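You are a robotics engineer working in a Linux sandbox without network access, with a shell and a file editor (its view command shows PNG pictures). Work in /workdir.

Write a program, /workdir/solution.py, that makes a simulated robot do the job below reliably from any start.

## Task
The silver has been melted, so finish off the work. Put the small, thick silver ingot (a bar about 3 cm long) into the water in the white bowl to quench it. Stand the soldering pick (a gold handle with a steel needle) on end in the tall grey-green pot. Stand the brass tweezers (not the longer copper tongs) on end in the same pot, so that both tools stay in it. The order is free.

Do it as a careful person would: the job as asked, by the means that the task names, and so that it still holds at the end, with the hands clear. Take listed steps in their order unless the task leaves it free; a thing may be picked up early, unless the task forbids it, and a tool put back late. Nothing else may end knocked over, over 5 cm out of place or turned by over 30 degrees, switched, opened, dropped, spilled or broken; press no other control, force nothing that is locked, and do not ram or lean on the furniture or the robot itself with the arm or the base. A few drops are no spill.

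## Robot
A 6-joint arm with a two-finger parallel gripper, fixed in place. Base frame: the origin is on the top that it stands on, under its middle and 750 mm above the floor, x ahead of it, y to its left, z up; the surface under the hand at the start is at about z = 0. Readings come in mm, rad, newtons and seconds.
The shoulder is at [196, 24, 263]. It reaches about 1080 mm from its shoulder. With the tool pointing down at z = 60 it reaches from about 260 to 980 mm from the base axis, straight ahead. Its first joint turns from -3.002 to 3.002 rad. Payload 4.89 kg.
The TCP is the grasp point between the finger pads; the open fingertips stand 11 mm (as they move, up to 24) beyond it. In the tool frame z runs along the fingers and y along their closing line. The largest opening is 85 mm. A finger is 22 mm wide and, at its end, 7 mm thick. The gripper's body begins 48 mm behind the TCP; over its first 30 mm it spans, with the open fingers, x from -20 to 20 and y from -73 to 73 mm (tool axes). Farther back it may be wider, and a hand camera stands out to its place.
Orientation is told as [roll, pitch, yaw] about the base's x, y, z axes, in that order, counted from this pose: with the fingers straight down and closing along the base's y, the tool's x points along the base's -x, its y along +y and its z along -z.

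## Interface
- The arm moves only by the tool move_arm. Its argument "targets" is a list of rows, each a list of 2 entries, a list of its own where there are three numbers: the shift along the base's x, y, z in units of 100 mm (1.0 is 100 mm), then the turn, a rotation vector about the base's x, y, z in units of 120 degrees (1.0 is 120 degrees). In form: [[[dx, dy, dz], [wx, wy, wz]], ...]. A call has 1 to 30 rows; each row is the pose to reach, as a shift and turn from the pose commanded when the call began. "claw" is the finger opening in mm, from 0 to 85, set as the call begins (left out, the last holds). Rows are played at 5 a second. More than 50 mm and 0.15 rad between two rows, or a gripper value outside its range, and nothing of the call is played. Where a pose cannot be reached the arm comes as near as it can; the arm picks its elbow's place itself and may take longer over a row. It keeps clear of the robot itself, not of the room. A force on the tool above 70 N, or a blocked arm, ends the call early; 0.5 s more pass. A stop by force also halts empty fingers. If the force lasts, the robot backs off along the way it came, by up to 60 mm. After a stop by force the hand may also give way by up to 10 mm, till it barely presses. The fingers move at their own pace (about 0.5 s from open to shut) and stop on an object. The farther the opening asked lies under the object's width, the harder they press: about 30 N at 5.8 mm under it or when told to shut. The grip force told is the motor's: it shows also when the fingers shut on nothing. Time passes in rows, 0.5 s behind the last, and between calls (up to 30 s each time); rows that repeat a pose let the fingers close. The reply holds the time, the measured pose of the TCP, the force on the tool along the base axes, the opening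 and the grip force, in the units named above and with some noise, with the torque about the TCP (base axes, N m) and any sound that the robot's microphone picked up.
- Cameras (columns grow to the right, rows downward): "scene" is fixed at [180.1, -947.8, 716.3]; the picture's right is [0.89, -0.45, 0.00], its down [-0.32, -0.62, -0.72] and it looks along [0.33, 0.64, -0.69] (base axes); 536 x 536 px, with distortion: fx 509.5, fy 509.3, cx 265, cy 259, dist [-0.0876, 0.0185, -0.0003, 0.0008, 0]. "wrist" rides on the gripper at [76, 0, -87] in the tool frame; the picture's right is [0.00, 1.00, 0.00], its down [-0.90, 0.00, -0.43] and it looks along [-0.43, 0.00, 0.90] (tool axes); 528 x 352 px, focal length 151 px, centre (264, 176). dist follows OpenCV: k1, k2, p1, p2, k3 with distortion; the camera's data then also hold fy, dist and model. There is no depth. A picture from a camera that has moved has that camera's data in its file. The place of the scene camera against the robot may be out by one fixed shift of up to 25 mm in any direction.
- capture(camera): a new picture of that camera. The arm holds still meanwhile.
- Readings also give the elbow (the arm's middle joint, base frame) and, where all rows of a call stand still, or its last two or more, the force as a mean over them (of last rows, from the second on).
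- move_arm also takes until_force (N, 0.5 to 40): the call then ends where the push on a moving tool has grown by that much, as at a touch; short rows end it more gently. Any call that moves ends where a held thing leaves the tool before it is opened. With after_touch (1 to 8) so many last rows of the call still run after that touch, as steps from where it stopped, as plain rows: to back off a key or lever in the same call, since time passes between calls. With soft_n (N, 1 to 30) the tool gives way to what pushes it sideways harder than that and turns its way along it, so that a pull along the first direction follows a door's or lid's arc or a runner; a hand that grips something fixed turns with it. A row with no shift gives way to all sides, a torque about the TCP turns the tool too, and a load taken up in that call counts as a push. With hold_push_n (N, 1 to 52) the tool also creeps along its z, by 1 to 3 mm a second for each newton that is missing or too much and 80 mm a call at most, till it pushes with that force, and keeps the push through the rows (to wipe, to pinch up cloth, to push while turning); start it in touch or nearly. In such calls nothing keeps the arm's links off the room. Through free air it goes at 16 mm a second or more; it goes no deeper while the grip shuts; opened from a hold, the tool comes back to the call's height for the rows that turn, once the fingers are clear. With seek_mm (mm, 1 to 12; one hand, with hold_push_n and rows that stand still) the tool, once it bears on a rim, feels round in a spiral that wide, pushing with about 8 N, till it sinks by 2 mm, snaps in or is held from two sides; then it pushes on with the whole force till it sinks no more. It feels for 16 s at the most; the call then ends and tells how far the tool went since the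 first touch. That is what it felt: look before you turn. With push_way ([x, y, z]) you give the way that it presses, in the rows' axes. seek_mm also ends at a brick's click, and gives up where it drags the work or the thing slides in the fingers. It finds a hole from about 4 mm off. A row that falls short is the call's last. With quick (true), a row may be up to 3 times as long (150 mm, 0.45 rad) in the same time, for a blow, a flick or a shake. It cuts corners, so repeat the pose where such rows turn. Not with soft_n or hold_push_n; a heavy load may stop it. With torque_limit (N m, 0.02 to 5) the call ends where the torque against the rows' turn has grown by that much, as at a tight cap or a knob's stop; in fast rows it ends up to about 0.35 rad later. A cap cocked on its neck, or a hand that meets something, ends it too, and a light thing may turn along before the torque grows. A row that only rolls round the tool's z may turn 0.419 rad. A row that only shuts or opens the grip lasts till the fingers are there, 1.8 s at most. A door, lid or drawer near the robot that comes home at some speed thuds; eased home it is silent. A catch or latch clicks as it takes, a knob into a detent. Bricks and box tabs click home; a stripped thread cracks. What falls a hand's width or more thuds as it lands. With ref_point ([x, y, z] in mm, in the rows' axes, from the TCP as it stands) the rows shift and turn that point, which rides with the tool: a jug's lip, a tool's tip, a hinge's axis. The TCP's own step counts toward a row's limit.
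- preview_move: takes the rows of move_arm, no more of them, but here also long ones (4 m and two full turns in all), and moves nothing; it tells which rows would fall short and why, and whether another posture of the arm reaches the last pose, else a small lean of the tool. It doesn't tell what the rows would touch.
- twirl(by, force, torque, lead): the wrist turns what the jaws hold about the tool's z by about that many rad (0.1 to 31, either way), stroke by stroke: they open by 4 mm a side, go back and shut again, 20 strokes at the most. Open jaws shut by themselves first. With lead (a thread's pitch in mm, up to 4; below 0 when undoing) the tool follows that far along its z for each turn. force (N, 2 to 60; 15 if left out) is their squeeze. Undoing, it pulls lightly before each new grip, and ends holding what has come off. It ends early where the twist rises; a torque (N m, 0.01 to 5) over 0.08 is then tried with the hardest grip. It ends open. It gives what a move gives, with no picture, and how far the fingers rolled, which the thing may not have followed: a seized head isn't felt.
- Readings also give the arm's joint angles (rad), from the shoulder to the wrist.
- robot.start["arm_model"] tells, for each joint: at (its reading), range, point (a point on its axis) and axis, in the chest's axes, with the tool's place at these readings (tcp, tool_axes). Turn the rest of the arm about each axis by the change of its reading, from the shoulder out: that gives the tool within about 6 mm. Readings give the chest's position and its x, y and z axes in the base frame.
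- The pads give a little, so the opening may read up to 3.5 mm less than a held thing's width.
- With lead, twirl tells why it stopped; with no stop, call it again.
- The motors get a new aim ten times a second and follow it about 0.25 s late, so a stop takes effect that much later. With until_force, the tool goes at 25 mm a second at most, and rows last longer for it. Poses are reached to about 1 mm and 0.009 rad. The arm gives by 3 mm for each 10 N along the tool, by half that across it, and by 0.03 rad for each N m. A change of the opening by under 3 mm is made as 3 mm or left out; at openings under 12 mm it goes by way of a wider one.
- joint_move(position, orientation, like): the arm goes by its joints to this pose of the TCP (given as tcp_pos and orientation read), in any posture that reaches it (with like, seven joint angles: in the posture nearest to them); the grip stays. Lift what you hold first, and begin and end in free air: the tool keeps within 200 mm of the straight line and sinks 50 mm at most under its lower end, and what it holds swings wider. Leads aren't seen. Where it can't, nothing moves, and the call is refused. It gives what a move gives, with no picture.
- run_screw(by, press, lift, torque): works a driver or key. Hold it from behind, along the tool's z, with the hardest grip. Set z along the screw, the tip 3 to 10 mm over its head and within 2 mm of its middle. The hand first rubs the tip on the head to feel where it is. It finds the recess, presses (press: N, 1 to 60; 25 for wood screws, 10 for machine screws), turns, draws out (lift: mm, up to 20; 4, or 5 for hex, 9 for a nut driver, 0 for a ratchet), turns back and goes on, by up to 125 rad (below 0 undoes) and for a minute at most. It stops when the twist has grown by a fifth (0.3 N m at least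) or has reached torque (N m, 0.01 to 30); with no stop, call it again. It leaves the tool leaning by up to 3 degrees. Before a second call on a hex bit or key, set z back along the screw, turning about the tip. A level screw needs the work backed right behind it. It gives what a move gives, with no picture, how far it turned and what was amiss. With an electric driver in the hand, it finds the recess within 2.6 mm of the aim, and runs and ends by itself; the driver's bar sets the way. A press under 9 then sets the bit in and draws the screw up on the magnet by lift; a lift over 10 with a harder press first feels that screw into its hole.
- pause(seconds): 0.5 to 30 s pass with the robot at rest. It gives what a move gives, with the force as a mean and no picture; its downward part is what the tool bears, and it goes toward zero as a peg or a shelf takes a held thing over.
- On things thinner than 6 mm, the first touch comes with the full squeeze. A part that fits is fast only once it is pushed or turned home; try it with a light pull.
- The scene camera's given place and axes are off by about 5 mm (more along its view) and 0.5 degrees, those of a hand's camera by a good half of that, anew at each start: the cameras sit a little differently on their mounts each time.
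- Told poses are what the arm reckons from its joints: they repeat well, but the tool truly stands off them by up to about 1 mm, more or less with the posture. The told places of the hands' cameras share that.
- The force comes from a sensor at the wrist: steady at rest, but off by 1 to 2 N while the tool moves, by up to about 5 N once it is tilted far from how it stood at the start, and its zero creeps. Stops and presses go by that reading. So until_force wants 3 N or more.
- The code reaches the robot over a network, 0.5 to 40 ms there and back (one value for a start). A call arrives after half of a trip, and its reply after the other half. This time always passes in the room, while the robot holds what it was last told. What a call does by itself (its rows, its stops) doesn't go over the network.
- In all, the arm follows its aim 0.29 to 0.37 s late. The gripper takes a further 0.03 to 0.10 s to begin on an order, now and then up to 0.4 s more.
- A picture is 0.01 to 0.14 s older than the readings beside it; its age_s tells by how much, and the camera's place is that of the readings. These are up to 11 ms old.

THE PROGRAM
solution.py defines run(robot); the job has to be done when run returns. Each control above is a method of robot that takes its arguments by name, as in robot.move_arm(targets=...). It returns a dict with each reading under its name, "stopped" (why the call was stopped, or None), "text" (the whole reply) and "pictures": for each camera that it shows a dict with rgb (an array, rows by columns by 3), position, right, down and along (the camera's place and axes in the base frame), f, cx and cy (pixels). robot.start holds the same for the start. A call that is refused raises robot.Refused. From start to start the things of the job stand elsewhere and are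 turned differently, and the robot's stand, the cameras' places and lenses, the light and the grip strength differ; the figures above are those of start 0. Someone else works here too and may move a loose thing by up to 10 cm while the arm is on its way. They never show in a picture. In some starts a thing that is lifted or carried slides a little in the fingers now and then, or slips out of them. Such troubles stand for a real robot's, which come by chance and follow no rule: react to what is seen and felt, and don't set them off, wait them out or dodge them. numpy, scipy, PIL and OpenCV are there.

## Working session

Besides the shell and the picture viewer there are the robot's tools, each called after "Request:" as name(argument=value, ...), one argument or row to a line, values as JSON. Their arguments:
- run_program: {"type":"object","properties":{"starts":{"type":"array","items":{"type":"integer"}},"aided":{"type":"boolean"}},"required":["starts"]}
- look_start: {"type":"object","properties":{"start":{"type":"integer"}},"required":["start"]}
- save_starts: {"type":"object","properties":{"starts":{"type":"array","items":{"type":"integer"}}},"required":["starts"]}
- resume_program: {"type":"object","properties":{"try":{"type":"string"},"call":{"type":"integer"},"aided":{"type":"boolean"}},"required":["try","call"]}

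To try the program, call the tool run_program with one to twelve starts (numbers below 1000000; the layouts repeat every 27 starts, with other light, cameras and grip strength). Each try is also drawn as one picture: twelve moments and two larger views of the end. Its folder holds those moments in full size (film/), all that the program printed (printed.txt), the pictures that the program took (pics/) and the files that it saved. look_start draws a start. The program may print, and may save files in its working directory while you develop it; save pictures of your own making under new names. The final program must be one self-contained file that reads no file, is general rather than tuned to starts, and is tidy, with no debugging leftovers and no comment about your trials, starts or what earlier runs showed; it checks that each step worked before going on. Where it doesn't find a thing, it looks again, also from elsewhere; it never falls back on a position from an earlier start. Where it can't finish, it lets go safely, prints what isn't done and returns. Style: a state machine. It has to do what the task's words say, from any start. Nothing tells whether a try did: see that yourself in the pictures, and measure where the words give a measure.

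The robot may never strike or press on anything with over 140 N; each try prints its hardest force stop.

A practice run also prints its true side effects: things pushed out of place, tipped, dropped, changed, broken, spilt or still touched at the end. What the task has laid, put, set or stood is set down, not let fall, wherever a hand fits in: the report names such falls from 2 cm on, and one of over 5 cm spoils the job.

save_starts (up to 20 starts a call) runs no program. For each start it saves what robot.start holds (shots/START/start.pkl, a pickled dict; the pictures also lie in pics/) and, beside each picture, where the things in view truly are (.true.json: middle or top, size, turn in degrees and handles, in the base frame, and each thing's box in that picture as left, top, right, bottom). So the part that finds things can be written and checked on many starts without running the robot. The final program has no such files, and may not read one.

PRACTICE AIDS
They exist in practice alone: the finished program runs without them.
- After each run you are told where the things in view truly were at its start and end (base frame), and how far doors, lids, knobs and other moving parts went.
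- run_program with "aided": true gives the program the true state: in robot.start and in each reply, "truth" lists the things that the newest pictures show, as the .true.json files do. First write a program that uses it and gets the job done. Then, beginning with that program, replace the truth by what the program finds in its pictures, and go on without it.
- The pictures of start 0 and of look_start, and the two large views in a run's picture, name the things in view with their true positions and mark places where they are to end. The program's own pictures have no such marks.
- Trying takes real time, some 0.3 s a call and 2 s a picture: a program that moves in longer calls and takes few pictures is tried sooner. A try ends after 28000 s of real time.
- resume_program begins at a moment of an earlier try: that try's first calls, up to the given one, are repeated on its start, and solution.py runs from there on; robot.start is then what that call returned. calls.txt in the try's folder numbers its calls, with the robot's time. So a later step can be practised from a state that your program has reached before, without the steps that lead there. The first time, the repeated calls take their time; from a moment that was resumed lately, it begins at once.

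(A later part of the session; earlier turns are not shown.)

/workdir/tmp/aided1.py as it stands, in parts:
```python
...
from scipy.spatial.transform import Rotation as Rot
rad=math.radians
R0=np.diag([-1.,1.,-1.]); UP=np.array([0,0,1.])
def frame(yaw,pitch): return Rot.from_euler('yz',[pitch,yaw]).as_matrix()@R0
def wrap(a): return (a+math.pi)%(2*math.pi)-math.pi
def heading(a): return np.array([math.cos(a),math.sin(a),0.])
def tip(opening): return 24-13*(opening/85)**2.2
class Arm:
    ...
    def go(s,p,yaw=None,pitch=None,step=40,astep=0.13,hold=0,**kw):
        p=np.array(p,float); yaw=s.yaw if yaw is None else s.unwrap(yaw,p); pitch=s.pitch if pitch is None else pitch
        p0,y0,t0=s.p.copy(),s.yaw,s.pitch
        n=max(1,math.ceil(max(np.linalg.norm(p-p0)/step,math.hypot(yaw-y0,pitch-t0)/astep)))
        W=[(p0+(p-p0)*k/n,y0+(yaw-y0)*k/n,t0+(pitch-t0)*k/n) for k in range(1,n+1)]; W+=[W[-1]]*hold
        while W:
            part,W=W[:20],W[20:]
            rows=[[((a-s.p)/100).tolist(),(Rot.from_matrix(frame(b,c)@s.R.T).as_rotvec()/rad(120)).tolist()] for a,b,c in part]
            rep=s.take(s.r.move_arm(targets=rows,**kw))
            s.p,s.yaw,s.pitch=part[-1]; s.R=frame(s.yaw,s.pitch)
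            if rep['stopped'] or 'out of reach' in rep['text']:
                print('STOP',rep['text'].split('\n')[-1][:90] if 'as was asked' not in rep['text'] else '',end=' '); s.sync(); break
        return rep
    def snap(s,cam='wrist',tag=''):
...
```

Request:
run_program(
  starts=[1,2,3,4,5,6],
  aided=true,
)

```text
start 1: the program ran to its end; ended at 116 s after 97 calls; force stops 0; side effects: none; picture: runs/005_start1/film.png
truly, at the start (base frame, mm): silver ingot middle [480.0, -640.0, 26.0], turned 0.0 degrees; quench bowl middle [653.0, -627.0, 23.0], turned -111.0 degrees; soldering pick middle [323.0, -516.0, 4.0], turned 133.0 degrees; brush pot middle [493.0, -474.0, 43.0], turned -138.0 degrees; brass tweezers middle [279.0, -510.0, 5.0], turned 136.0 degrees; torch igniter button middle [575.0, -365.0, 147.0], slid to -0.0 (shut 0.0, open 5.0); torch gas knob middle [600.0, -365.0, 125.0], turned to 0.0 degrees (shut 0.0, open 120.0); butane blowtorch middle [559.0, -365.0, 72.0], turned 0.0 degrees; butane can middle [700.0, -180.0, 83.0], turned 0.0 degrees; lilac case lid middle [403.0, -222.0, 72.0], turned to -0.0 degrees (shut 0.0, open 105.0); lilac case middle [403.0, -222.0, 34.0], turned 0.0 degrees; wide silver ring middle [680.0, -390.0, 10.0], turned 0.0 degrees; ring cone middle [800.0, -200.0, 39.0], turned 0.0 degrees; narrow silver ring middle [680.0, -435.0, 7.0], turned 0.0 degrees; felt tray middle [730.0, -410.0, 6.0], turned 0.0 degrees; blackened silver ring middle [712.0, -440.0, 8.0], turned 0.0 degrees
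truly, at the end (base frame, mm): quench bowl middle [653.0, -627.0, 23.0], turned -111.0 degrees; soldering pick middle [512.0, -466.0, 84.0], turned 52.0 degrees; brush pot middle [493.0, -474.0, 43.0], turned -138.0 degrees; brass tweezers middle [497.0, -467.0, 63.0], turned -139.0 degrees; torch igniter button middle [575.0, -365.0, 147.0], slid to -0.0 (shut 0.0, open 5.0); brass tweezers arm middle [499.0, -472.0, 60.0], turned to -0.0 degrees (shut 0.0, open 4.0); torch gas knob middle [600.0, -365.0, 125.0], turned to 0.0 degrees (shut 0.0, open 120.0); butane blowtorch middle [559.0, -365.0, 72.0], turned 0.0 degrees; silver star plate middle [385.0, -480.0, 0.0], turned 0.0 degrees; lilac case lid middle [403.0, -222.0, 72.0], turned to -0.0 degrees (shut 0.0, open 105.0); silver star plate middle [356.0, -486.0, 0.0], turned 0.0 degrees; silver star plate middle [324.0, -464.0, 0.0], turned 0.0 degrees; lilac case middle [403.0, -222.0, 34.0], turned 0.0 degrees; third hand swivel middle [229.0, -340.0, 68.0], turned to 0.0 degrees (shut -80.0, open 80.0); third hand arm middle [199.0, -360.0, 69.0], turned to 0.0 degrees (shut -25.0, open 50.0); wide silver ring middle [680.0, -390.0, 10.0], turned 0.0 degrees
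truly, parts that move: torch igniter button slides from 0 (shut) to 5 (open) mm: -0 at the start, -0 to -0 on the way, -0 at the end; torch gas knob turns from 0 (shut) to 120 (open) degrees: 0 at the start, 0 to 0 on the way, 0 at the end; lilac case lid turns from 0 (shut) to 105 (open) degrees: -0 at the start, -0 to -0 on the way, -0 at the end; second silver bezel strip bend turns from 0 (shut) to 80 (open) degrees: 0 at the start, 0 to 0 on the way, 0 at the end; fourth silver bezel strip bend turns from 0 (shut) to 80 (open) degrees: 0 at the start, 0 to 0 on the way, 0 at the end; first silver bezel strip bend turns from 0 (shut) to 80 (open) degrees: 0 at the start, 0 to 0 on the way, 0 at the end; brass tweezers arm turns from 0 (shut) to 4 (open) degrees: -0 at the start, -0 to -0 on the way, -0 at the end; third hand arm turns from -25 (shut) to 50 (open) degrees: 0 at the start, 0 to 0 on the way, 0 at the end
  ilift t=20.0 op=14.0 silver ingot: ([480.0, -640.0, 100.0], 0.0, 0) inhand [-0. -0. 20.]
  iover t=22.5 op=14.0 silver ingot: ([652.0, -628.0, 100.0], 0.0, 0) inhand [ 0. -1. 20.]
STOP    ifloor t=28.0 op=14.0 silver ingot: ([653.0, -627.0, 11.0], 0.0, 0) inhand [-0.  0. 21.]
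STOP chest axes: [[1.0, 0.0001, 0.0], [-0.0001, 1.0, 0.0], [0.0, 0.0, 1.0]] STOP chest axes: [[1.0, 0.0, 0.0], [0.0, 1.0, 0.0], [0.0, 0.0, 1.0]] STOP  brass tweezers shut 2.5 29.4 [318.5, -548.2, 27.2]
  lift t=47.8 op=2.5 brass tweezers: ([280.0, -510.0, 35.0], 137.0, 0) inhand [32.  1. 49.]
  up t=49.4 op=2.5 brass tweezers: ([280.0, -509.0, 178.0], 137.0, 0) inhand [32.  2. 50.]
  over t=53.5 op=2.5 brass tweezers: ([506.0, -443.0, 192.0], -126.0, 78) inhand [32.  2. 50.]
  mouth t=54.6 op=2.5 brass tweezers: ([502.0, -448.0, 163.0], -126.0, 78) inhand [32.  1. 50.]
STOP  low end [ 482. -476.    4.] 2.5
  floor t=60.7 op=2.5 brass tweezers: ([490.0, -464.0, 70.0], -126.0, 78) inhand [32.  2. 49.]
  away t=65.0 op=29.9 brass tweezers: ([498.0, -468.0, 63.0], -140.0, 62) inhand [ 37.  -8. 116.]
STOP  soldering pick shut 7.6 34.4 [304.5, -496.2, 27.3]
  lift t=88.4 op=7.6 soldering pick: ([323.0, -516.0, 34.0], 133.0, 0) inhand [ 9.  0. 35.]
  up t=89.9 op=7.6 soldering pick: ([323.0, -516.0, 177.0], 133.0, 0) inhand [ 9.  0. 35.]
  over t=99.2 op=7.6 soldering pick: ([522.0, -452.0, 207.0], 52.0, 78) inhand [ 9.  0. 35.]
  mouth t=100.2 op=7.6 soldering pick: ([519.0, -457.0, 177.0], 52.0, 78) inhand [ 9. -0. 35.]
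STOP  low end [ 496. -487.    5.] 7.6
  floor t=106.3 op=7.6 soldering pick: ([506.0, -473.0, 86.0], 51.0, 78) inhand [ 9.  0. 35.]
  away t=110.6 op=30.2 soldering pick: ([512.0, -466.0, 84.0], 52.0, 73) inhand [  5.   0. 103.]

start 2: the program ran to its end; ended at 109 s after 97 calls; force stops 0; side effects: none; picture: runs/005_start2/film.png
truly, at the start (base frame, mm): silver ingot middle [430.0, -640.0, 26.0], turned 0.0 degrees; quench bowl middle [467.0, -482.0, 23.0], turned 4.0 degrees; soldering pick middle [273.0, -516.0, 4.0], turned 133.0 degrees; brush pot middle [313.0, -339.0, 43.0], turned -105.0 degrees; brass tweezers middle [229.0, -510.0, 5.0], turned 136.0 degrees; third hand jaw middle [111.0, -370.0, 76.0], turned to -0.0 degrees (shut 0.0, open 10.0); third hand arm middle [149.0, -360.0, 69.0], turned to 0.0 degrees (shut -25.0, open 50.0); third hand swivel middle [179.0, -340.0, 68.0], turned to 0.0 degrees (shut -80.0, open 80.0); soldering block middle [-6.0, -542.0, 36.0], turned 21.0 degrees; soldering board middle [-15.0, -499.0, 22.0], turned 0.0 degrees; third hand stand middle [178.0, -340.0, 31.0], turned 0.0 degrees; brass tweezers arm middle [223.0, -511.0, 5.0], turned to -0.0 degrees (shut 0.0, open 4.0); wire rack middle [-27.0, -507.0, 7.0], turned 0.0 degrees; silver star plate middle [274.0, -464.0, 0.0], turned 0.0 degrees; long silver offcut middle [219.0, -570.0, 0.0], turned 0.0 degrees; silver star plate middle [306.0, -486.0, 0.0], turned 0.0 degrees
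truly, at the end (base frame, mm): quench bowl middle [467.0, -482.0, 23.0], turned 4.0 degrees; soldering pick middle [331.0, -349.0, 83.0], turned -6.0 degrees; brush pot middle [313.0, -339.0, 43.0], turned -106.0 degrees; brass tweezers middle [321.0, -337.0, 63.0], turned 167.0 degrees; lilac case lid middle [353.0, -222.0, 72.0], turned to -0.0 degrees (shut 0.0, open 105.0); brass tweezers arm middle [318.0, -341.0, 60.0], turned to -0.0 degrees (shut 0.0, open 4.0); lilac case middle [353.0, -222.0, 34.0], turned 0.0 degrees; torch igniter button middle [525.0, -365.0, 147.0], slid to -0.0 (shut 0.0, open 5.0); steel heat shield middle [205.0, -239.0, 35.0], turned 0.0 degrees; third hand swivel middle [179.0, -340.0, 68.0], turned to 0.0 degrees (shut -80.0, open 80.0); torch gas knob middle [550.0, -365.0, 125.0], turned to 0.0 degrees (shut 0.0, open 120.0); butane blowtorch middle [509.0, -365.0, 72.0], turned 0.0 degrees; third hand arm middle [149.0, -360.0, 69.0], turned to 0.0 degrees (shut -25.0, open 50.0); third hand stand middle [178.0, -340.0, 31.0], turned 0.0 degrees; silver star plate middle [274.0, -464.0, 0.0], turned 0.0 degrees; silver star plate middle [335.0, -480.0, 0.0], turned 0.0 degrees
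truly, parts that move: third hand jaw turns from 0 (shut) to 10 (open) degrees: -0 at the start, -0 to -0 on the way, -0 at the end; third hand arm turns from -25 (shut) to 50 (open) degrees: 0 at the start, 0 to 0 on the way, 0 at the end; third hand swivel turns from -80 (shut) to 80 (open) degrees: 0 at the start, 0 to 0 on the way, 0 at the end; brass tweezers arm turns from 0 (shut) to 4 (open) degrees: -0 at the start, -0 to -0 on the way, -0 at the end; torch igniter button slides from 0 (shut) to 5 (open) mm: -0 at the start, -0 to -0 on the way, -0 at the end; torch gas knob turns from 0 (shut) to 120 (open) degrees: 0 at the start, 0 to 0 on the way, 0 at the end; lilac case lid turns from 0 (shut) to 105 (open) degrees: -0 at the start, -0 to -0 on the way, -0 at the end; third silver bezel strip bend turns from 0 (shut) to 80 (open) degrees: 0 at the start, 0 to 0 on the way, 0 at the end
  ilift t=17.4 op=14.0 silver ingot: ([430.0, -639.0, 100.0], 0.0, 0) inhand [ 0.  1. 20.]
  iover t=19.1 op=14.0 silver ingot: ([466.0, -481.0, 99.0], 0.0, 0) inhand [ 1.  1. 20.]
STOP    ifloor t=23.8 op=14.0 silver ingot: ([467.0, -482.0, 11.0], 0.0, 0) inhand [ 0.  0. 20.]
STOP    shut t=42.4 op=2.5 brass tweezers: ([231.0, -508.0, 5.0], 137.0, 1) inhand [31.  2. 50.]
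brass tweezers shut 2.5 28.2 [268.3, -547.3, 27.9]
  lift t=43.9 op=2.5 brass tweezers: ([231.0, -508.0, 35.0], 137.0, 1) inhand [31.  2. 50.]
  up t=45.4 op=2.5 brass tweezers: ([231.0, -509.0, 177.0], 137.0, 1) inhand [31.  1. 50.]
  over t=48.5 op=2.5 brass tweezers: ([346.0, -333.0, 192.0], 177.0, 78) inhand [31.  2. 50.]
  mouth t=49.6 op=2.5 brass tweezers: ([340.0, -333.0, 163.0], 177.0, 78) inhand [31.  1. 50.]
STOP  low end [ 306. -331.    4.] 2.5
  floor t=55.8 op=2.5 brass tweezers: ([319.0, -329.0, 70.0], 175.0, 78) inhand [31.  3. 49.]
  away t=60.2 op=30.0 brass tweezers: ([321.0, -338.0, 64.0], 164.0, 62) inhand [ 34.  -7. 116.]
STOP  soldering pick shut 7.5 33.0 [255.4, -496.2, 27.8]
  lift t=82.8 op=7.5 soldering pick: ([274.0, -515.0, 34.0], 132.0, 1) inhand [ 8. -1. 35.]
  up t=84.3 op=7.5 soldering pick: ([274.0, -515.0, 176.0], 132.0, 1) inhand [ 8. -1. 35.]
  over t=92.0 op=7.5 soldering pick: ([347.0, -353.0, 207.0], -13.0, 78) inhand [ 9.  1. 35.]
  mouth t=93.1 op=7.5 soldering pick: ([340.0, -352.0, 177.0], -12.0, 78) inhand [ 9.  1. 35.]
STOP  low end [ 304. -348.    5.] 7.5
  floor t=99.3 op=7.5 soldering pick: ([321.0, -350.0, 86.0], -13.0, 78) inhand [ 8.  1. 35.]
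  away t=103.7 op=30.5 soldering pick: ([331.0, -349.0, 83.0], -6.0, 71) inhand [  4.   3. 104.]

start 3: the program ran to its end; ended at 110 s after 97 calls; force stops 0; side effects: none; picture: runs/005_start3/film.png
truly, at the start (base frame, mm): silver ingot middle [480.0, -640.0, 26.0], turned 0.0 degrees; quench bowl middle [501.0, -500.0, 23.0], turned -46.0 degrees; soldering pick middle [323.0, -516.0, 4.0], turned 133.0 degrees; brush pot middle [436.0, -355.0, 43.0], turned -93.0 degrees; brass tweezers middle [279.0, -510.0, 5.0], turned 136.0 degrees; torch igniter button middle [575.0, -365.0, 147.0], slid to -0.0 (shut 0.0, open 5.0); lilac case lid middle [403.0, -222.0, 72.0], turned to -0.0 degrees (shut 0.0, open 105.0); torch gas knob middle [600.0, -365.0, 125.0], turned to 0.0 degrees (shut 0.0, open 120.0); third hand swivel middle [229.0, -340.0, 68.0], turned to 0.0 degrees (shut -80.0, open 80.0); lilac case middle [403.0, -222.0, 34.0], turned 0.0 degrees; butane blowtorch middle [559.0, -365.0, 72.0], turned 0.0 degrees; steel heat shield middle [255.0, -239.0, 35.0], turned 0.0 degrees; third hand arm middle [199.0, -360.0, 69.0], turned to 0.0 degrees (shut -25.0, open 50.0); third hand jaw middle [161.0, -370.0, 76.0], turned to -0.0 degrees (shut 0.0, open 10.0); third hand stand middle [228.0, -340.0, 31.0], turned 0.0 degrees; silver star plate middle [324.0, -464.0, 0.0], turned 0.0 degrees
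truly, at the end (base frame, mm): quench bowl middle [501.0, -500.0, 23.0], turned -46.0 degrees; soldering pick middle [454.0, -364.0, 85.0], turned 1.0 degrees; brush pot middle [436.0, -355.0, 43.0], turned -93.0 degrees; brass tweezers middle [444.0, -353.0, 64.0], turned 166.0 degrees; torch igniter button middle [575.0, -365.0, 147.0], slid to -0.0 (shut 0.0, open 5.0); lilac case lid middle [403.0, -222.0, 72.0], turned to -0.0 degrees (shut 0.0, open 105.0); brass tweezers arm middle [441.0, -357.0, 60.0], turned to -0.0 degrees (shut 0.0, open 4.0); torch gas knob middle [600.0, -365.0, 125.0], turned to 0.0 degrees (shut 0.0, open 120.0); butane blowtorch middle [559.0, -365.0, 72.0], turned 0.0 degrees; lilac case middle [403.0, -222.0, 34.0], turned 0.0 degrees; steel heat shield middle [255.0, -239.0, 35.0], turned 0.0 degrees; third hand swivel middle [229.0, -340.0, 68.0], turned to 0.0 degrees (shut -80.0, open 80.0); butane can middle [700.0, -180.0, 83.0], turned 0.0 degrees; silver star plate middle [385.0, -480.0, 0.0], turned 0.0 degrees; thin silver offcut middle [414.0, -503.0, 0.0], turned 0.0 degrees; wide silver ring middle [680.0, -390.0, 10.0], turned 0.0 degrees
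truly, parts that move: torch igniter button slides from 0 (shut) to 5 (open) mm: -0 at the start, -0 to -0 on the way, -0 at the end; lilac case lid turns from 0 (shut) to 105 (open) degrees: -0 at the start, -0 to -0 on the way, -0 at the end; torch gas knob turns from 0 (shut) to 120 (open) degrees: 0 at the start, 0 to 0 on the way, 0 at the end; third hand swivel turns from -80 (shut) to 80 (open) degrees: 0 at the start, 0 to 0 on the way, 0 at the end; third hand arm turns from -25 (shut) to 50 (open) degrees: 0 at the start, 0 to 0 on the way, 0 at the end; third hand jaw turns from 0 (shut) to 10 (open) degrees: -0 at the start, -0 to -0 on the way, -0 at the end; brass tweezers arm turns from 0 (shut) to 4 (open) degrees: -0 at the start, -0 to -0 on the way, -0 at the end; first silver bezel strip bend turns from 0 (shut) to 80 (open) degrees: 0 at the start, 0 to 0 on the way, 0 at the end
  ilift t=20.2 op=14.1 silver ingot: ([480.0, -640.0, 99.0], 0.0, 0) inhand [-0. -0. 21.]
  iover t=21.7 op=14.1 silver ingot: ([501.0, -500.0, 99.0], 0.0, 0) inhand [-0. -0. 21.]
STOP    ifloor t=26.2 op=14.1 silver ingot: ([501.0, -500.0, 11.0], 0.0, 0) inhand [ 0. -0. 21.]
STOP  brass tweezers shut 2.4 19.5 [318.0, -548.3, 26.7]
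  lift t=45.9 op=2.4 brass tweezers: ([279.0, -510.0, 35.0], 137.0, 1) inhand [32.  0. 49.]
  up t=47.4 op=2.4 brass tweezers: ([279.0, -510.0, 178.0], 137.0, 1) inhand [32.  0. 49.]
  over t=50.5 op=2.4 brass tweezers: ([468.0, -348.0, 192.0], 178.0, 78) inhand [32.  2. 49.]
  mouth t=51.5 op=2.4 brass tweezers: ([462.0, -347.0, 163.0], 177.0, 78) inhand [32.  2. 49.]
STOP  low end [ 428. -347.    4.] 2.4
  floor t=57.7 op=2.4 brass tweezers: ([443.0, -346.0, 69.0], 176.0, 77) inhand [32.  2. 49.]
  away t=62.0 op=30.0 brass tweezers: ([444.0, -353.0, 64.0], 165.0, 63) inhand [ 35.  -6. 115.]
STOP  soldering pick shut 7.5 24.3 [304.5, -496.0, 27.0]
  lift t=84.2 op=7.5 soldering pick: ([323.0, -516.0, 34.0], 133.0, 0) inhand [10.  0. 34.]
  up t=85.7 op=7.5 soldering pick: ([323.0, -516.0, 175.0], 133.0, 2) inhand [ 8. -0. 36.]
  over t=93.4 op=7.5 soldering pick: ([471.0, -367.0, 206.0], -6.0, 82) inhand [10.  0. 36.]
  mouth t=94.5 op=7.5 soldering pick: ([466.0, -367.0, 177.0], -5.0, 82) inhand [ 9. -0. 36.]
STOP  low end [ 428. -364.    6.] 7.5
  floor t=100.5 op=7.5 soldering pick: ([446.0, -365.0, 86.0], -8.0, 82) inhand [10.  1. 36.]
  away t=105.4 op=29.7 soldering pick: ([454.0, -364.0, 85.0], 1.0, 76) inhand [  5.   3. 102.]

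start 4: the program ran to its end; ended at 110 s after 97 calls; force stops 0; side effects: none; picture: runs/005_start4/film.png
truly, at the start (base frame, mm): silver ingot middle [530.0, -640.0, 26.0], turned 0.0 degrees; quench bowl middle [658.0, -576.0, 23.0], turned 96.0 degrees; soldering pick middle [373.0, -516.0, 4.0], turned 133.0 degrees; brush pot middle [497.0, -557.0, 43.0], turned -79.0 degrees; brass tweezers middle [329.0, -510.0, 5.0], turned 136.0 degrees; third hand swivel middle [279.0, -340.0, 68.0], turned to 0.0 degrees (shut -80.0, open 80.0); third hand arm middle [249.0, -360.0, 69.0], turned to 0.0 degrees (shut -25.0, open 50.0); third hand jaw middle [211.0, -370.0, 76.0], turned to -0.0 degrees (shut 0.0, open 10.0); third hand stand middle [278.0, -340.0, 31.0], turned 0.0 degrees; steel heat shield middle [305.0, -239.0, 35.0], turned 0.0 degrees; lilac case lid middle [453.0, -222.0, 72.0], turned to -0.0 degrees (shut 0.0, open 105.0); silver star plate middle [374.0, -464.0, 0.0], turned 0.0 degrees; brass tweezers arm middle [323.0, -511.0, 5.0], turned to -0.0 degrees (shut 0.0, open 4.0); lilac case middle [453.0, -222.0, 34.0], turned 0.0 degrees; silver star plate middle [406.0, -486.0, 0.0], turned 0.0 degrees; silver star plate middle [435.0, -480.0, 0.0], turned 0.0 degrees
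truly, at the end (base frame, mm): quench bowl middle [658.0, -576.0, 23.0], turned 96.0 degrees; soldering pick middle [516.0, -549.0, 84.0], turned 52.0 degrees; brush pot middle [497.0, -557.0, 43.0], turned -79.0 degrees; brass tweezers middle [501.0, -550.0, 63.0], turned -139.0 degrees; brass tweezers arm middle [503.0, -555.0, 60.0], turned to -0.0 degrees (shut 0.0, open 4.0); silver star plate middle [435.0, -480.0, 0.0], turned 0.0 degrees; silver star plate middle [406.0, -486.0, 0.0], turned 0.0 degrees; silver star plate middle [374.0, -464.0, 0.0], turned 0.0 degrees; fourth silver bezel strip bend middle [409.0, -592.0, 2.0], turned to 0.0 degrees (shut 0.0, open 80.0); third silver bezel strip bend middle [396.0, -598.0, 1.0], turned to 0.0 degrees (shut 0.0, open 80.0); second silver bezel strip bend middle [380.0, -605.0, 0.0], turned to 0.0 degrees (shut 0.0, open 80.0); butane blowtorch middle [609.0, -365.0, 72.0], turned 0.0 degrees; short silver offcut middle [322.0, -556.0, 0.0], turned 0.0 degrees; first silver bezel strip bend middle [364.0, -614.0, 0.0], turned to 0.0 degrees (shut 0.0, open 80.0); charcoal block middle [530.0, -640.0, 10.0], turned 0.0 degrees; long silver offcut middle [319.0, -570.0, 0.0], turned 0.0 degrees
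truly, parts that move: third hand swivel turns from -80 (shut) to 80 (open) degrees: 0 at the start, 0 to 0 on the way, 0 at the end; third hand arm turns from -25 (shut) to 50 (open) degrees: 0 at the start, 0 to 0 on the way, 0 at the end; third hand jaw turns from 0 (shut) to 10 (open) degrees: -0 at the start, -0 to -0 on the way, -0 at the end; lilac case lid turns from 0 (shut) to 105 (open) degrees: -0 at the start, -0 to -0 on the way, -0 at the end; brass tweezers arm turns from 0 (shut) to 4 (open) degrees: -0 at the start, -0 to -0 on the way, -0 at the end; fourth silver bezel strip bend turns from 0 (shut) to 80 (open) degrees: 0 at the start, 0 to 0 on the way, 0 at the end; third silver bezel strip bend turns from 0 (shut) to 80 (open) degrees: 0 at the start, 0 to 0 on the way, 0 at the end; second silver bezel strip bend turns from 0 (shut) to 80 (open) degrees: 0 at the start, 0 to 0 on the way, 0 at the end
STOP chest axes: [[1.0, 0.0, 0.0], [0.0, 1.0, 0.0], [0.0, 0.0, 1.0]] STOP chest axes: [[1.0, 0.0, 0.0], [0.0, 1.0, 0.0], [0.0, 0.0, 1.0]]   ilift t=15.6 op=14.1 silver ingot: ([530.0, -640.0, 100.0], 0.0, 0) inhand [-0. -0. 20.]
  iover t=17.0 op=14.1 silver ingot: ([659.0, -576.0, 100.0], 0.0, 0) inhand [-1.  0. 20.]
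STOP    ifloor t=21.6 op=14.1 silver ingot: ([658.0, -576.0, 11.0], 0.0, 0) inhand [-0.  0. 20.]
STOP chest axes: [[1.0, 0.0001, 0.0], [-0.0001, 1.0, 0.0], [0.0, 0.0, 1.0]] STOP chest axes: [[1.0, 0.0, 0.0], [0.0, 1.0, 0.0], [0.0, 0.0, 1.0]] STOP  brass tweezers shut 2.6 25.9 [368.4, -548.1, 27.9]
  lift t=42.8 op=2.6 brass tweezers: ([330.0, -509.0, 35.0], 137.0, 0) inhand [32.  1. 49.]
  up t=44.2 op=2.6 brass tweezers: ([330.0, -509.0, 178.0], 137.0, 0) inhand [32.  1. 50.]
  over t=48.5 op=2.6 brass tweezers: ([507.0, -525.0, 192.0], -122.0, 78) inhand [32.  1. 50.]
  mouth t=49.5 op=2.6 brass tweezers: ([504.0, -531.0, 162.0], -122.0, 78) inhand [33.  1. 50.]
STOP  low end [ 486. -559.    4.] 2.6
  floor t=55.6 op=2.6 brass tweezers: ([493.0, -547.0, 70.0], -122.0, 78) inhand [32.  1. 50.]
  away t=59.9 op=30.1 brass tweezers: ([502.0, -551.0, 64.0], -140.0, 62) inhand [ 35.  -9. 116.]
STOP  soldering pick shut 7.7 32.1 [354.5, -496.3, 27.3]
  lift t=83.6 op=7.7 soldering pick: ([373.0, -515.0, 34.0], 133.0, 0) inhand [ 9. -0. 34.]
  up t=85.1 op=7.7 soldering pick: ([373.0, -516.0, 177.0], 133.0, 0) inhand [ 9.  0. 35.]
  over t=94.3 op=7.7 soldering pick: ([525.0, -532.0, 207.0], 56.0, 78) inhand [10.  0. 35.]
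  mouth t=95.4 op=7.7 soldering pick: ([521.0, -538.0, 178.0], 57.0, 78) inhand [ 9. -0. 35.]
STOP  low end [ 501. -571.    5.] 7.7
  floor t=101.5 op=7.7 soldering pick: ([511.0, -555.0, 86.0], 56.0, 78) inhand [ 9. -0. 35.]
  away t=105.7 op=30.4 soldering pick: ([516.0, -549.0, 84.0], 52.0, 73) inhand [  5.  -2. 102.]

start 5: the program ran to its end; ended at 114 s after 97 calls; force stops 0; side effects: none; picture: runs/005_start5/film.png
truly, at the start (base frame, mm): silver ingot middle [480.0, -640.0, 26.0], turned 0.0 degrees; quench bowl middle [548.0, -534.0, 23.0], turned 68.0 degrees; soldering pick middle [323.0, -516.0, 4.0], turned 133.0 degrees; brush pot middle [429.0, -499.0, 43.0], turned 108.0 degrees; brass tweezers middle [279.0, -510.0, 5.0], turned 136.0 degrees; torch igniter button middle [575.0, -365.0, 147.0], slid to -0.0 (shut 0.0, open 5.0); torch gas knob middle [600.0, -365.0, 125.0], turned to 0.0 degrees (shut 0.0, open 120.0); lilac case lid middle [403.0, -222.0, 72.0], turned to -0.0 degrees (shut 0.0, open 105.0); butane can middle [700.0, -180.0, 83.0], turned 0.0 degrees; butane blowtorch middle [559.0, -365.0, 72.0], turned 0.0 degrees; lilac case middle [403.0, -222.0, 34.0], turned 0.0 degrees; steel heat shield middle [255.0, -239.0, 35.0], turned 0.0 degrees; ring cone middle [800.0, -200.0, 39.0], turned 0.0 degrees; wide silver ring middle [680.0, -390.0, 10.0], turned 0.0 degrees; third hand swivel middle [229.0, -340.0, 68.0], turned to 0.0 degrees (shut -80.0, open 80.0)
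truly, at the end (base frame, mm): quench bowl middle [548.0, -534.0, 23.0], turned 68.0 degrees; soldering pick middle [449.0, -493.0, 85.0], turned 41.0 degrees; brush pot middle [428.0, -499.0, 43.0], turned 108.0 degrees; brass tweezers middle [434.0, -493.0, 64.0], turned -149.0 degrees; brass tweezers arm middle [435.0, -498.0, 60.0], turned to -0.0 degrees (shut 0.0, open 4.0); silver star plate middle [385.0, -480.0, 0.0], turned 0.0 degrees; silver star plate middle [356.0, -486.0, 0.0], turned 0.0 degrees; silver star plate middle [324.0, -464.0, 0.0], turned 0.0 degrees; butane blowtorch middle [559.0, -365.0, 72.0], turned 0.0 degrees; third hand swivel middle [229.0, -340.0, 68.0], turned to 0.0 degrees (shut -80.0, open 80.0); lilac case lid middle [403.0, -222.0, 72.0], turned to -0.0 degrees (shut 0.0, open 105.0); third hand arm middle [199.0, -360.0, 69.0], turned to 0.0 degrees (shut -25.0, open 50.0); fourth silver bezel strip bend middle [359.0, -592.0, 2.0], turned to 0.0 degrees (shut 0.0, open 80.0); lilac case middle [403.0, -222.0, 34.0], turned 0.0 degrees; third silver bezel strip bend middle [346.0, -598.0, 1.0], turned to 0.0 degrees (shut 0.0, open 80.0); third hand stand middle [228.0, -340.0, 31.0], turned 0.0 degrees
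truly, parts that move: torch igniter button slides from 0 (shut) to 5 (open) mm: -0 at the start, -0 to -0 on the way, -0 at the end; torch gas knob turns from 0 (shut) to 120 (open) degrees: 0 at the start, 0 to 0 on the way, 0 at the end; lilac case lid turns from 0 (shut) to 105 (open) degrees: -0 at the start, -0 to -0 on the way, -0 at the end; third hand swivel turns from -80 (shut) to 80 (open) degrees: 0 at the start, 0 to 0 on the way, 0 at the end; brass tweezers arm turns from 0 (shut) to 4 (open) degrees: -0 at the start, -0 to -0 on the way, -0 at the end; first silver bezel strip bend turns from 0 (shut) to 80 (open) degrees: 0 at the start, 0 to 0 on the way, 0 at the end; second silver bezel strip bend turns from 0 (shut) to 80 (open) degrees: 0 at the start, 0 to 0 on the way, 0 at the end; third silver bezel strip bend turns from 0 (shut) to 80 (open) degrees: 0 at the start, 0 to 0 on the way, 0 at the end
  ilift t=21.3 op=14.0 silver ingot: ([480.0, -639.0, 99.0], 0.0, 0) inhand [-0.  0. 21.]
  iover t=22.8 op=14.0 silver ingot: ([548.0, -534.0, 100.0], 0.0, 0) inhand [ 1.  0. 20.]
STOP  STOP  brass tweezers shut 2.3 16.4 [318.0, -547.2, 26.9]
  lift t=46.9 op=2.3 brass tweezers: ([281.0, -509.0, 35.0], 137.0, 0) inhand [31.  2. 49.]
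  up t=48.4 op=2.3 brass tweezers: ([281.0, -509.0, 178.0], 137.0, 0) inhand [31.  2. 49.]
  over t=52.4 op=2.3 brass tweezers: ([447.0, -470.0, 192.0], -136.0, 78) inhand [31.  2. 49.]
  mouth t=53.5 op=2.3 brass tweezers: ([442.0, -475.0, 163.0], -136.0, 78) inhand [31.  1. 49.]
STOP  low end [ 417. -499.    4.] 2.3
  floor t=59.6 op=2.3 brass tweezers: ([428.0, -488.0, 70.0], -136.0, 78) inhand [31.  1. 49.]
  away t=64.0 op=30.0 brass tweezers: ([433.0, -492.0, 64.0], -146.0, 61) inhand [ 35.  -6. 115.]
STOP  soldering pick shut 7.4 21.9 [305.3, -496.4, 27.1]
  lift t=87.5 op=7.4 soldering pick: ([323.0, -515.0, 34.0], 132.0, 0) inhand [ 8. -0. 34.]
  up t=89.0 op=7.4 soldering pick: ([323.0, -515.0, 177.0], 132.0, 0) inhand [ 8.  0. 34.]
  over t=98.0 op=7.4 soldering pick: ([462.0, -481.0, 208.0], 39.0, 78) inhand [ 7.  0. 34.]
  mouth t=99.0 op=7.4 soldering pick: ([457.0, -487.0, 179.0], 39.0, 78) inhand [ 8. -0. 34.]
STOP  low end [ 429. -511.    5.] 7.4
  floor t=105.1 op=7.4 soldering pick: ([443.0, -499.0, 86.0], 38.0, 78) inhand [ 7.  0. 35.]
  away t=109.5 op=29.6 soldering pick: ([449.0, -493.0, 85.0], 41.0, 73) inhand [  2.   1. 102.]

start 6: the program ran to its end; ended at 115 s after 97 calls; force stops 0; side effects: none; picture: runs/005_start6/film.png
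truly, at the start (base frame, mm): silver ingot middle [480.0, -640.0, 26.0], turned 0.0 degrees; quench bowl middle [609.0, -560.0, 23.0], turned 69.0 degrees; soldering pick middle [323.0, -516.0, 4.0], turned 133.0 degrees; brush pot middle [487.0, -468.0, 43.0], turned -24.0 degrees; brass tweezers middle [279.0, -510.0, 5.0], turned 136.0 degrees; torch igniter button middle [575.0, -365.0, 147.0], slid to -0.0 (shut 0.0, open 5.0); torch gas knob middle [600.0, -365.0, 125.0], turned to 0.0 degrees (shut 0.0, open 120.0); butane blowtorch middle [559.0, -365.0, 72.0], turned 0.0 degrees; lilac case lid middle [403.0, -222.0, 72.0], turned to -0.0 degrees (shut 0.0, open 105.0); third hand swivel middle [229.0, -340.0, 68.0], turned to 0.0 degrees (shut -80.0, open 80.0); silver star plate middle [385.0, -480.0, 0.0], turned 0.0 degrees; silver star plate middle [356.0, -486.0, 0.0], turned 0.0 degrees; silver star plate middle [324.0, -464.0, 0.0], turned 0.0 degrees; third hand arm middle [199.0, -360.0, 69.0], turned to 0.0 degrees (shut -25.0, open 50.0); third hand jaw middle [161.0, -370.0, 76.0], turned to -0.0 degrees (shut 0.0, open 10.0); brass tweezers arm middle [273.0, -511.0, 5.0], turned to -0.0 degrees (shut 0.0, open 4.0)
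truly, at the end (base frame, mm): quench bowl middle [609.0, -560.0, 23.0], turned 68.0 degrees; soldering pick middle [504.0, -457.0, 84.0], turned 55.0 degrees; brush pot middle [487.0, -468.0, 43.0], turned -24.0 degrees; brass tweezers middle [490.0, -460.0, 63.0], turned -136.0 degrees; torch igniter button middle [575.0, -365.0, 147.0], slid to -0.0 (shut 0.0, open 5.0); brass tweezers arm middle [491.0, -465.0, 60.0], turned to -0.0 degrees (shut 0.0, open 4.0); torch gas knob middle [600.0, -365.0, 125.0], turned to 0.0 degrees (shut 0.0, open 120.0); butane blowtorch middle [559.0, -365.0, 72.0], turned 0.0 degrees; lilac case lid middle [403.0, -222.0, 72.0], turned to -0.0 degrees (shut 0.0, open 105.0); silver star plate middle [385.0, -480.0, 0.0], turned 0.0 degrees; silver star plate middle [356.0, -486.0, 0.0], turned 0.0 degrees; silver star plate middle [324.0, -464.0, 0.0], turned 0.0 degrees; lilac case middle [403.0, -222.0, 34.0], turned 0.0 degrees; third hand swivel middle [229.0, -340.0, 68.0], turned to 0.0 degrees (shut -80.0, open 80.0); third hand arm middle [199.0, -360.0, 69.0], turned to 0.0 degrees (shut -25.0, open 50.0); wide silver ring middle [680.0, -390.0, 10.0], turned 0.0 degrees
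truly, parts that move: torch igniter button slides from 0 (shut) to 5 (open) mm: -0 at the start, -0 to -0 on the way, -0 at the end; torch gas knob turns from 0 (shut) to 120 (open) degrees: 0 at the start, 0 to 0 on the way, 0 at the end; lilac case lid turns from 0 (shut) to 105 (open) degrees: -0 at the start, -0 to -0 on the way, -0 at the end; third hand swivel turns from -80 (shut) to 80 (open) degrees: 0 at the start, 0 to 0 on the way, 0 at the end; third hand arm turns from -25 (shut) to 50 (open) degrees: 0 at the start, 0 to 0 on the way, 0 at the end; third hand jaw turns from 0 (shut) to 10 (open) degrees: -0 at the start, -0 to -0 on the way, -0 at the end; brass tweezers arm turns from 0 (shut) to 4 (open) degrees: -0 at the start, -0 to -0 on the way, -0 at the end; third silver bezel strip bend turns from 0 (shut) to 80 (open) degrees: 0 at the start, 0 to 0 on the way, 0 at the end
  ilift t=16.2 op=14.0 silver ingot: ([480.0, -640.0, 99.0], 0.0, 0) inhand [ 0. -0. 21.]
  iover t=17.8 op=14.0 silver ingot: ([609.0, -560.0, 99.0], 0.0, 0) inhand [ 1. -0. 21.]
STOP    ifloor t=22.6 op=14.0 silver ingot: ([609.0, -560.0, 11.0], 0.0, 0) inhand [ 0. -0. 20.]
STOP  brass tweezers shut 2.4 30.0 [318.5, -548.4, 26.8]
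  lift t=43.9 op=2.4 brass tweezers: ([280.0, -509.0, 35.0], 137.0, 0) inhand [32.  2. 49.]
  up t=45.5 op=2.4 brass tweezers: ([280.0, -510.0, 178.0], 137.0, 0) inhand [32.  1. 50.]
  over t=49.7 op=2.4 brass tweezers: ([501.0, -438.0, 192.0], -126.0, 78) inhand [32.  1. 50.]
  mouth t=50.9 op=2.4 brass tweezers: ([497.0, -442.0, 163.0], -126.0, 78) inhand [32.  2. 50.]
STOP  low end [ 476. -469.    4.] 2.4
  floor t=57.2 op=2.4 brass tweezers: ([485.0, -458.0, 70.0], -127.0, 78) inhand [32.  0. 49.]
  away t=61.8 op=30.0 brass tweezers: ([490.0, -461.0, 64.0], -138.0, 62) inhand [ 36.  -6. 115.]
STOP  soldering pick shut 7.6 36.1 [304.3, -496.6, 25.8]
  lift t=86.8 op=7.6 soldering pick: ([323.0, -516.0, 34.0], 133.0, 0) inhand [10. -0. 34.]
  up t=88.4 op=7.6 soldering pick: ([323.0, -515.0, 177.0], 133.0, 0) inhand [ 9. -0. 34.]
  over t=97.8 op=7.6 soldering pick: ([519.0, -446.0, 208.0], 48.0, 78) inhand [ 8. -0. 35.]
  mouth t=99.0 op=7.6 soldering pick: ([514.0, -451.0, 179.0], 49.0, 78) inhand [ 8.  0. 34.]
STOP  low end [ 490. -481.    4.] 7.6
  floor t=105.2 op=7.6 soldering pick: ([502.0, -466.0, 86.0], 48.0, 78) inhand [ 8.  0. 34.]
  away t=109.9 op=30.4 soldering pick: ([504.0, -457.0, 84.0], 55.0, 73) inhand [  4.   4. 102.]
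```

```bash
cd /workdir; python3 - <<'E'
s=open('tmp/aided1.py').read()
s=s.replace("rad=math.radians\n","rad=math.radians\ndef print(*a,**k):\n    open('log.txt','a').write(' '.join(map(str,a))+'\\n')\n",1)
s=s.replace("rep['text'].split('\\n')[-1][:90] if","[l for l in rep['text'].split('\\n') if l.startswith(('out of','stopped','sound','heard','joint angles'))] if")
s=s.replace("            s.p,s.yaw,s.pitch=part[-1]","            extra=[l for l in rep['text'].split('\\n') if not l.startswith(('t:','tcp_pos','orientation','ft_force','moment','opening','gripper_force','joint','elbow','chest')) and 'as was asked' not in l]\n            if extra: print('EXTRA',rep['t'],extra,rep['stopped'],list(rep))\n            s.p,s.yaw,s.pitch=part[-1]")
open('solution.py','w').write(s); open('tmp/aided1.py','w').write(s)
E
```

```text
(no output)
```

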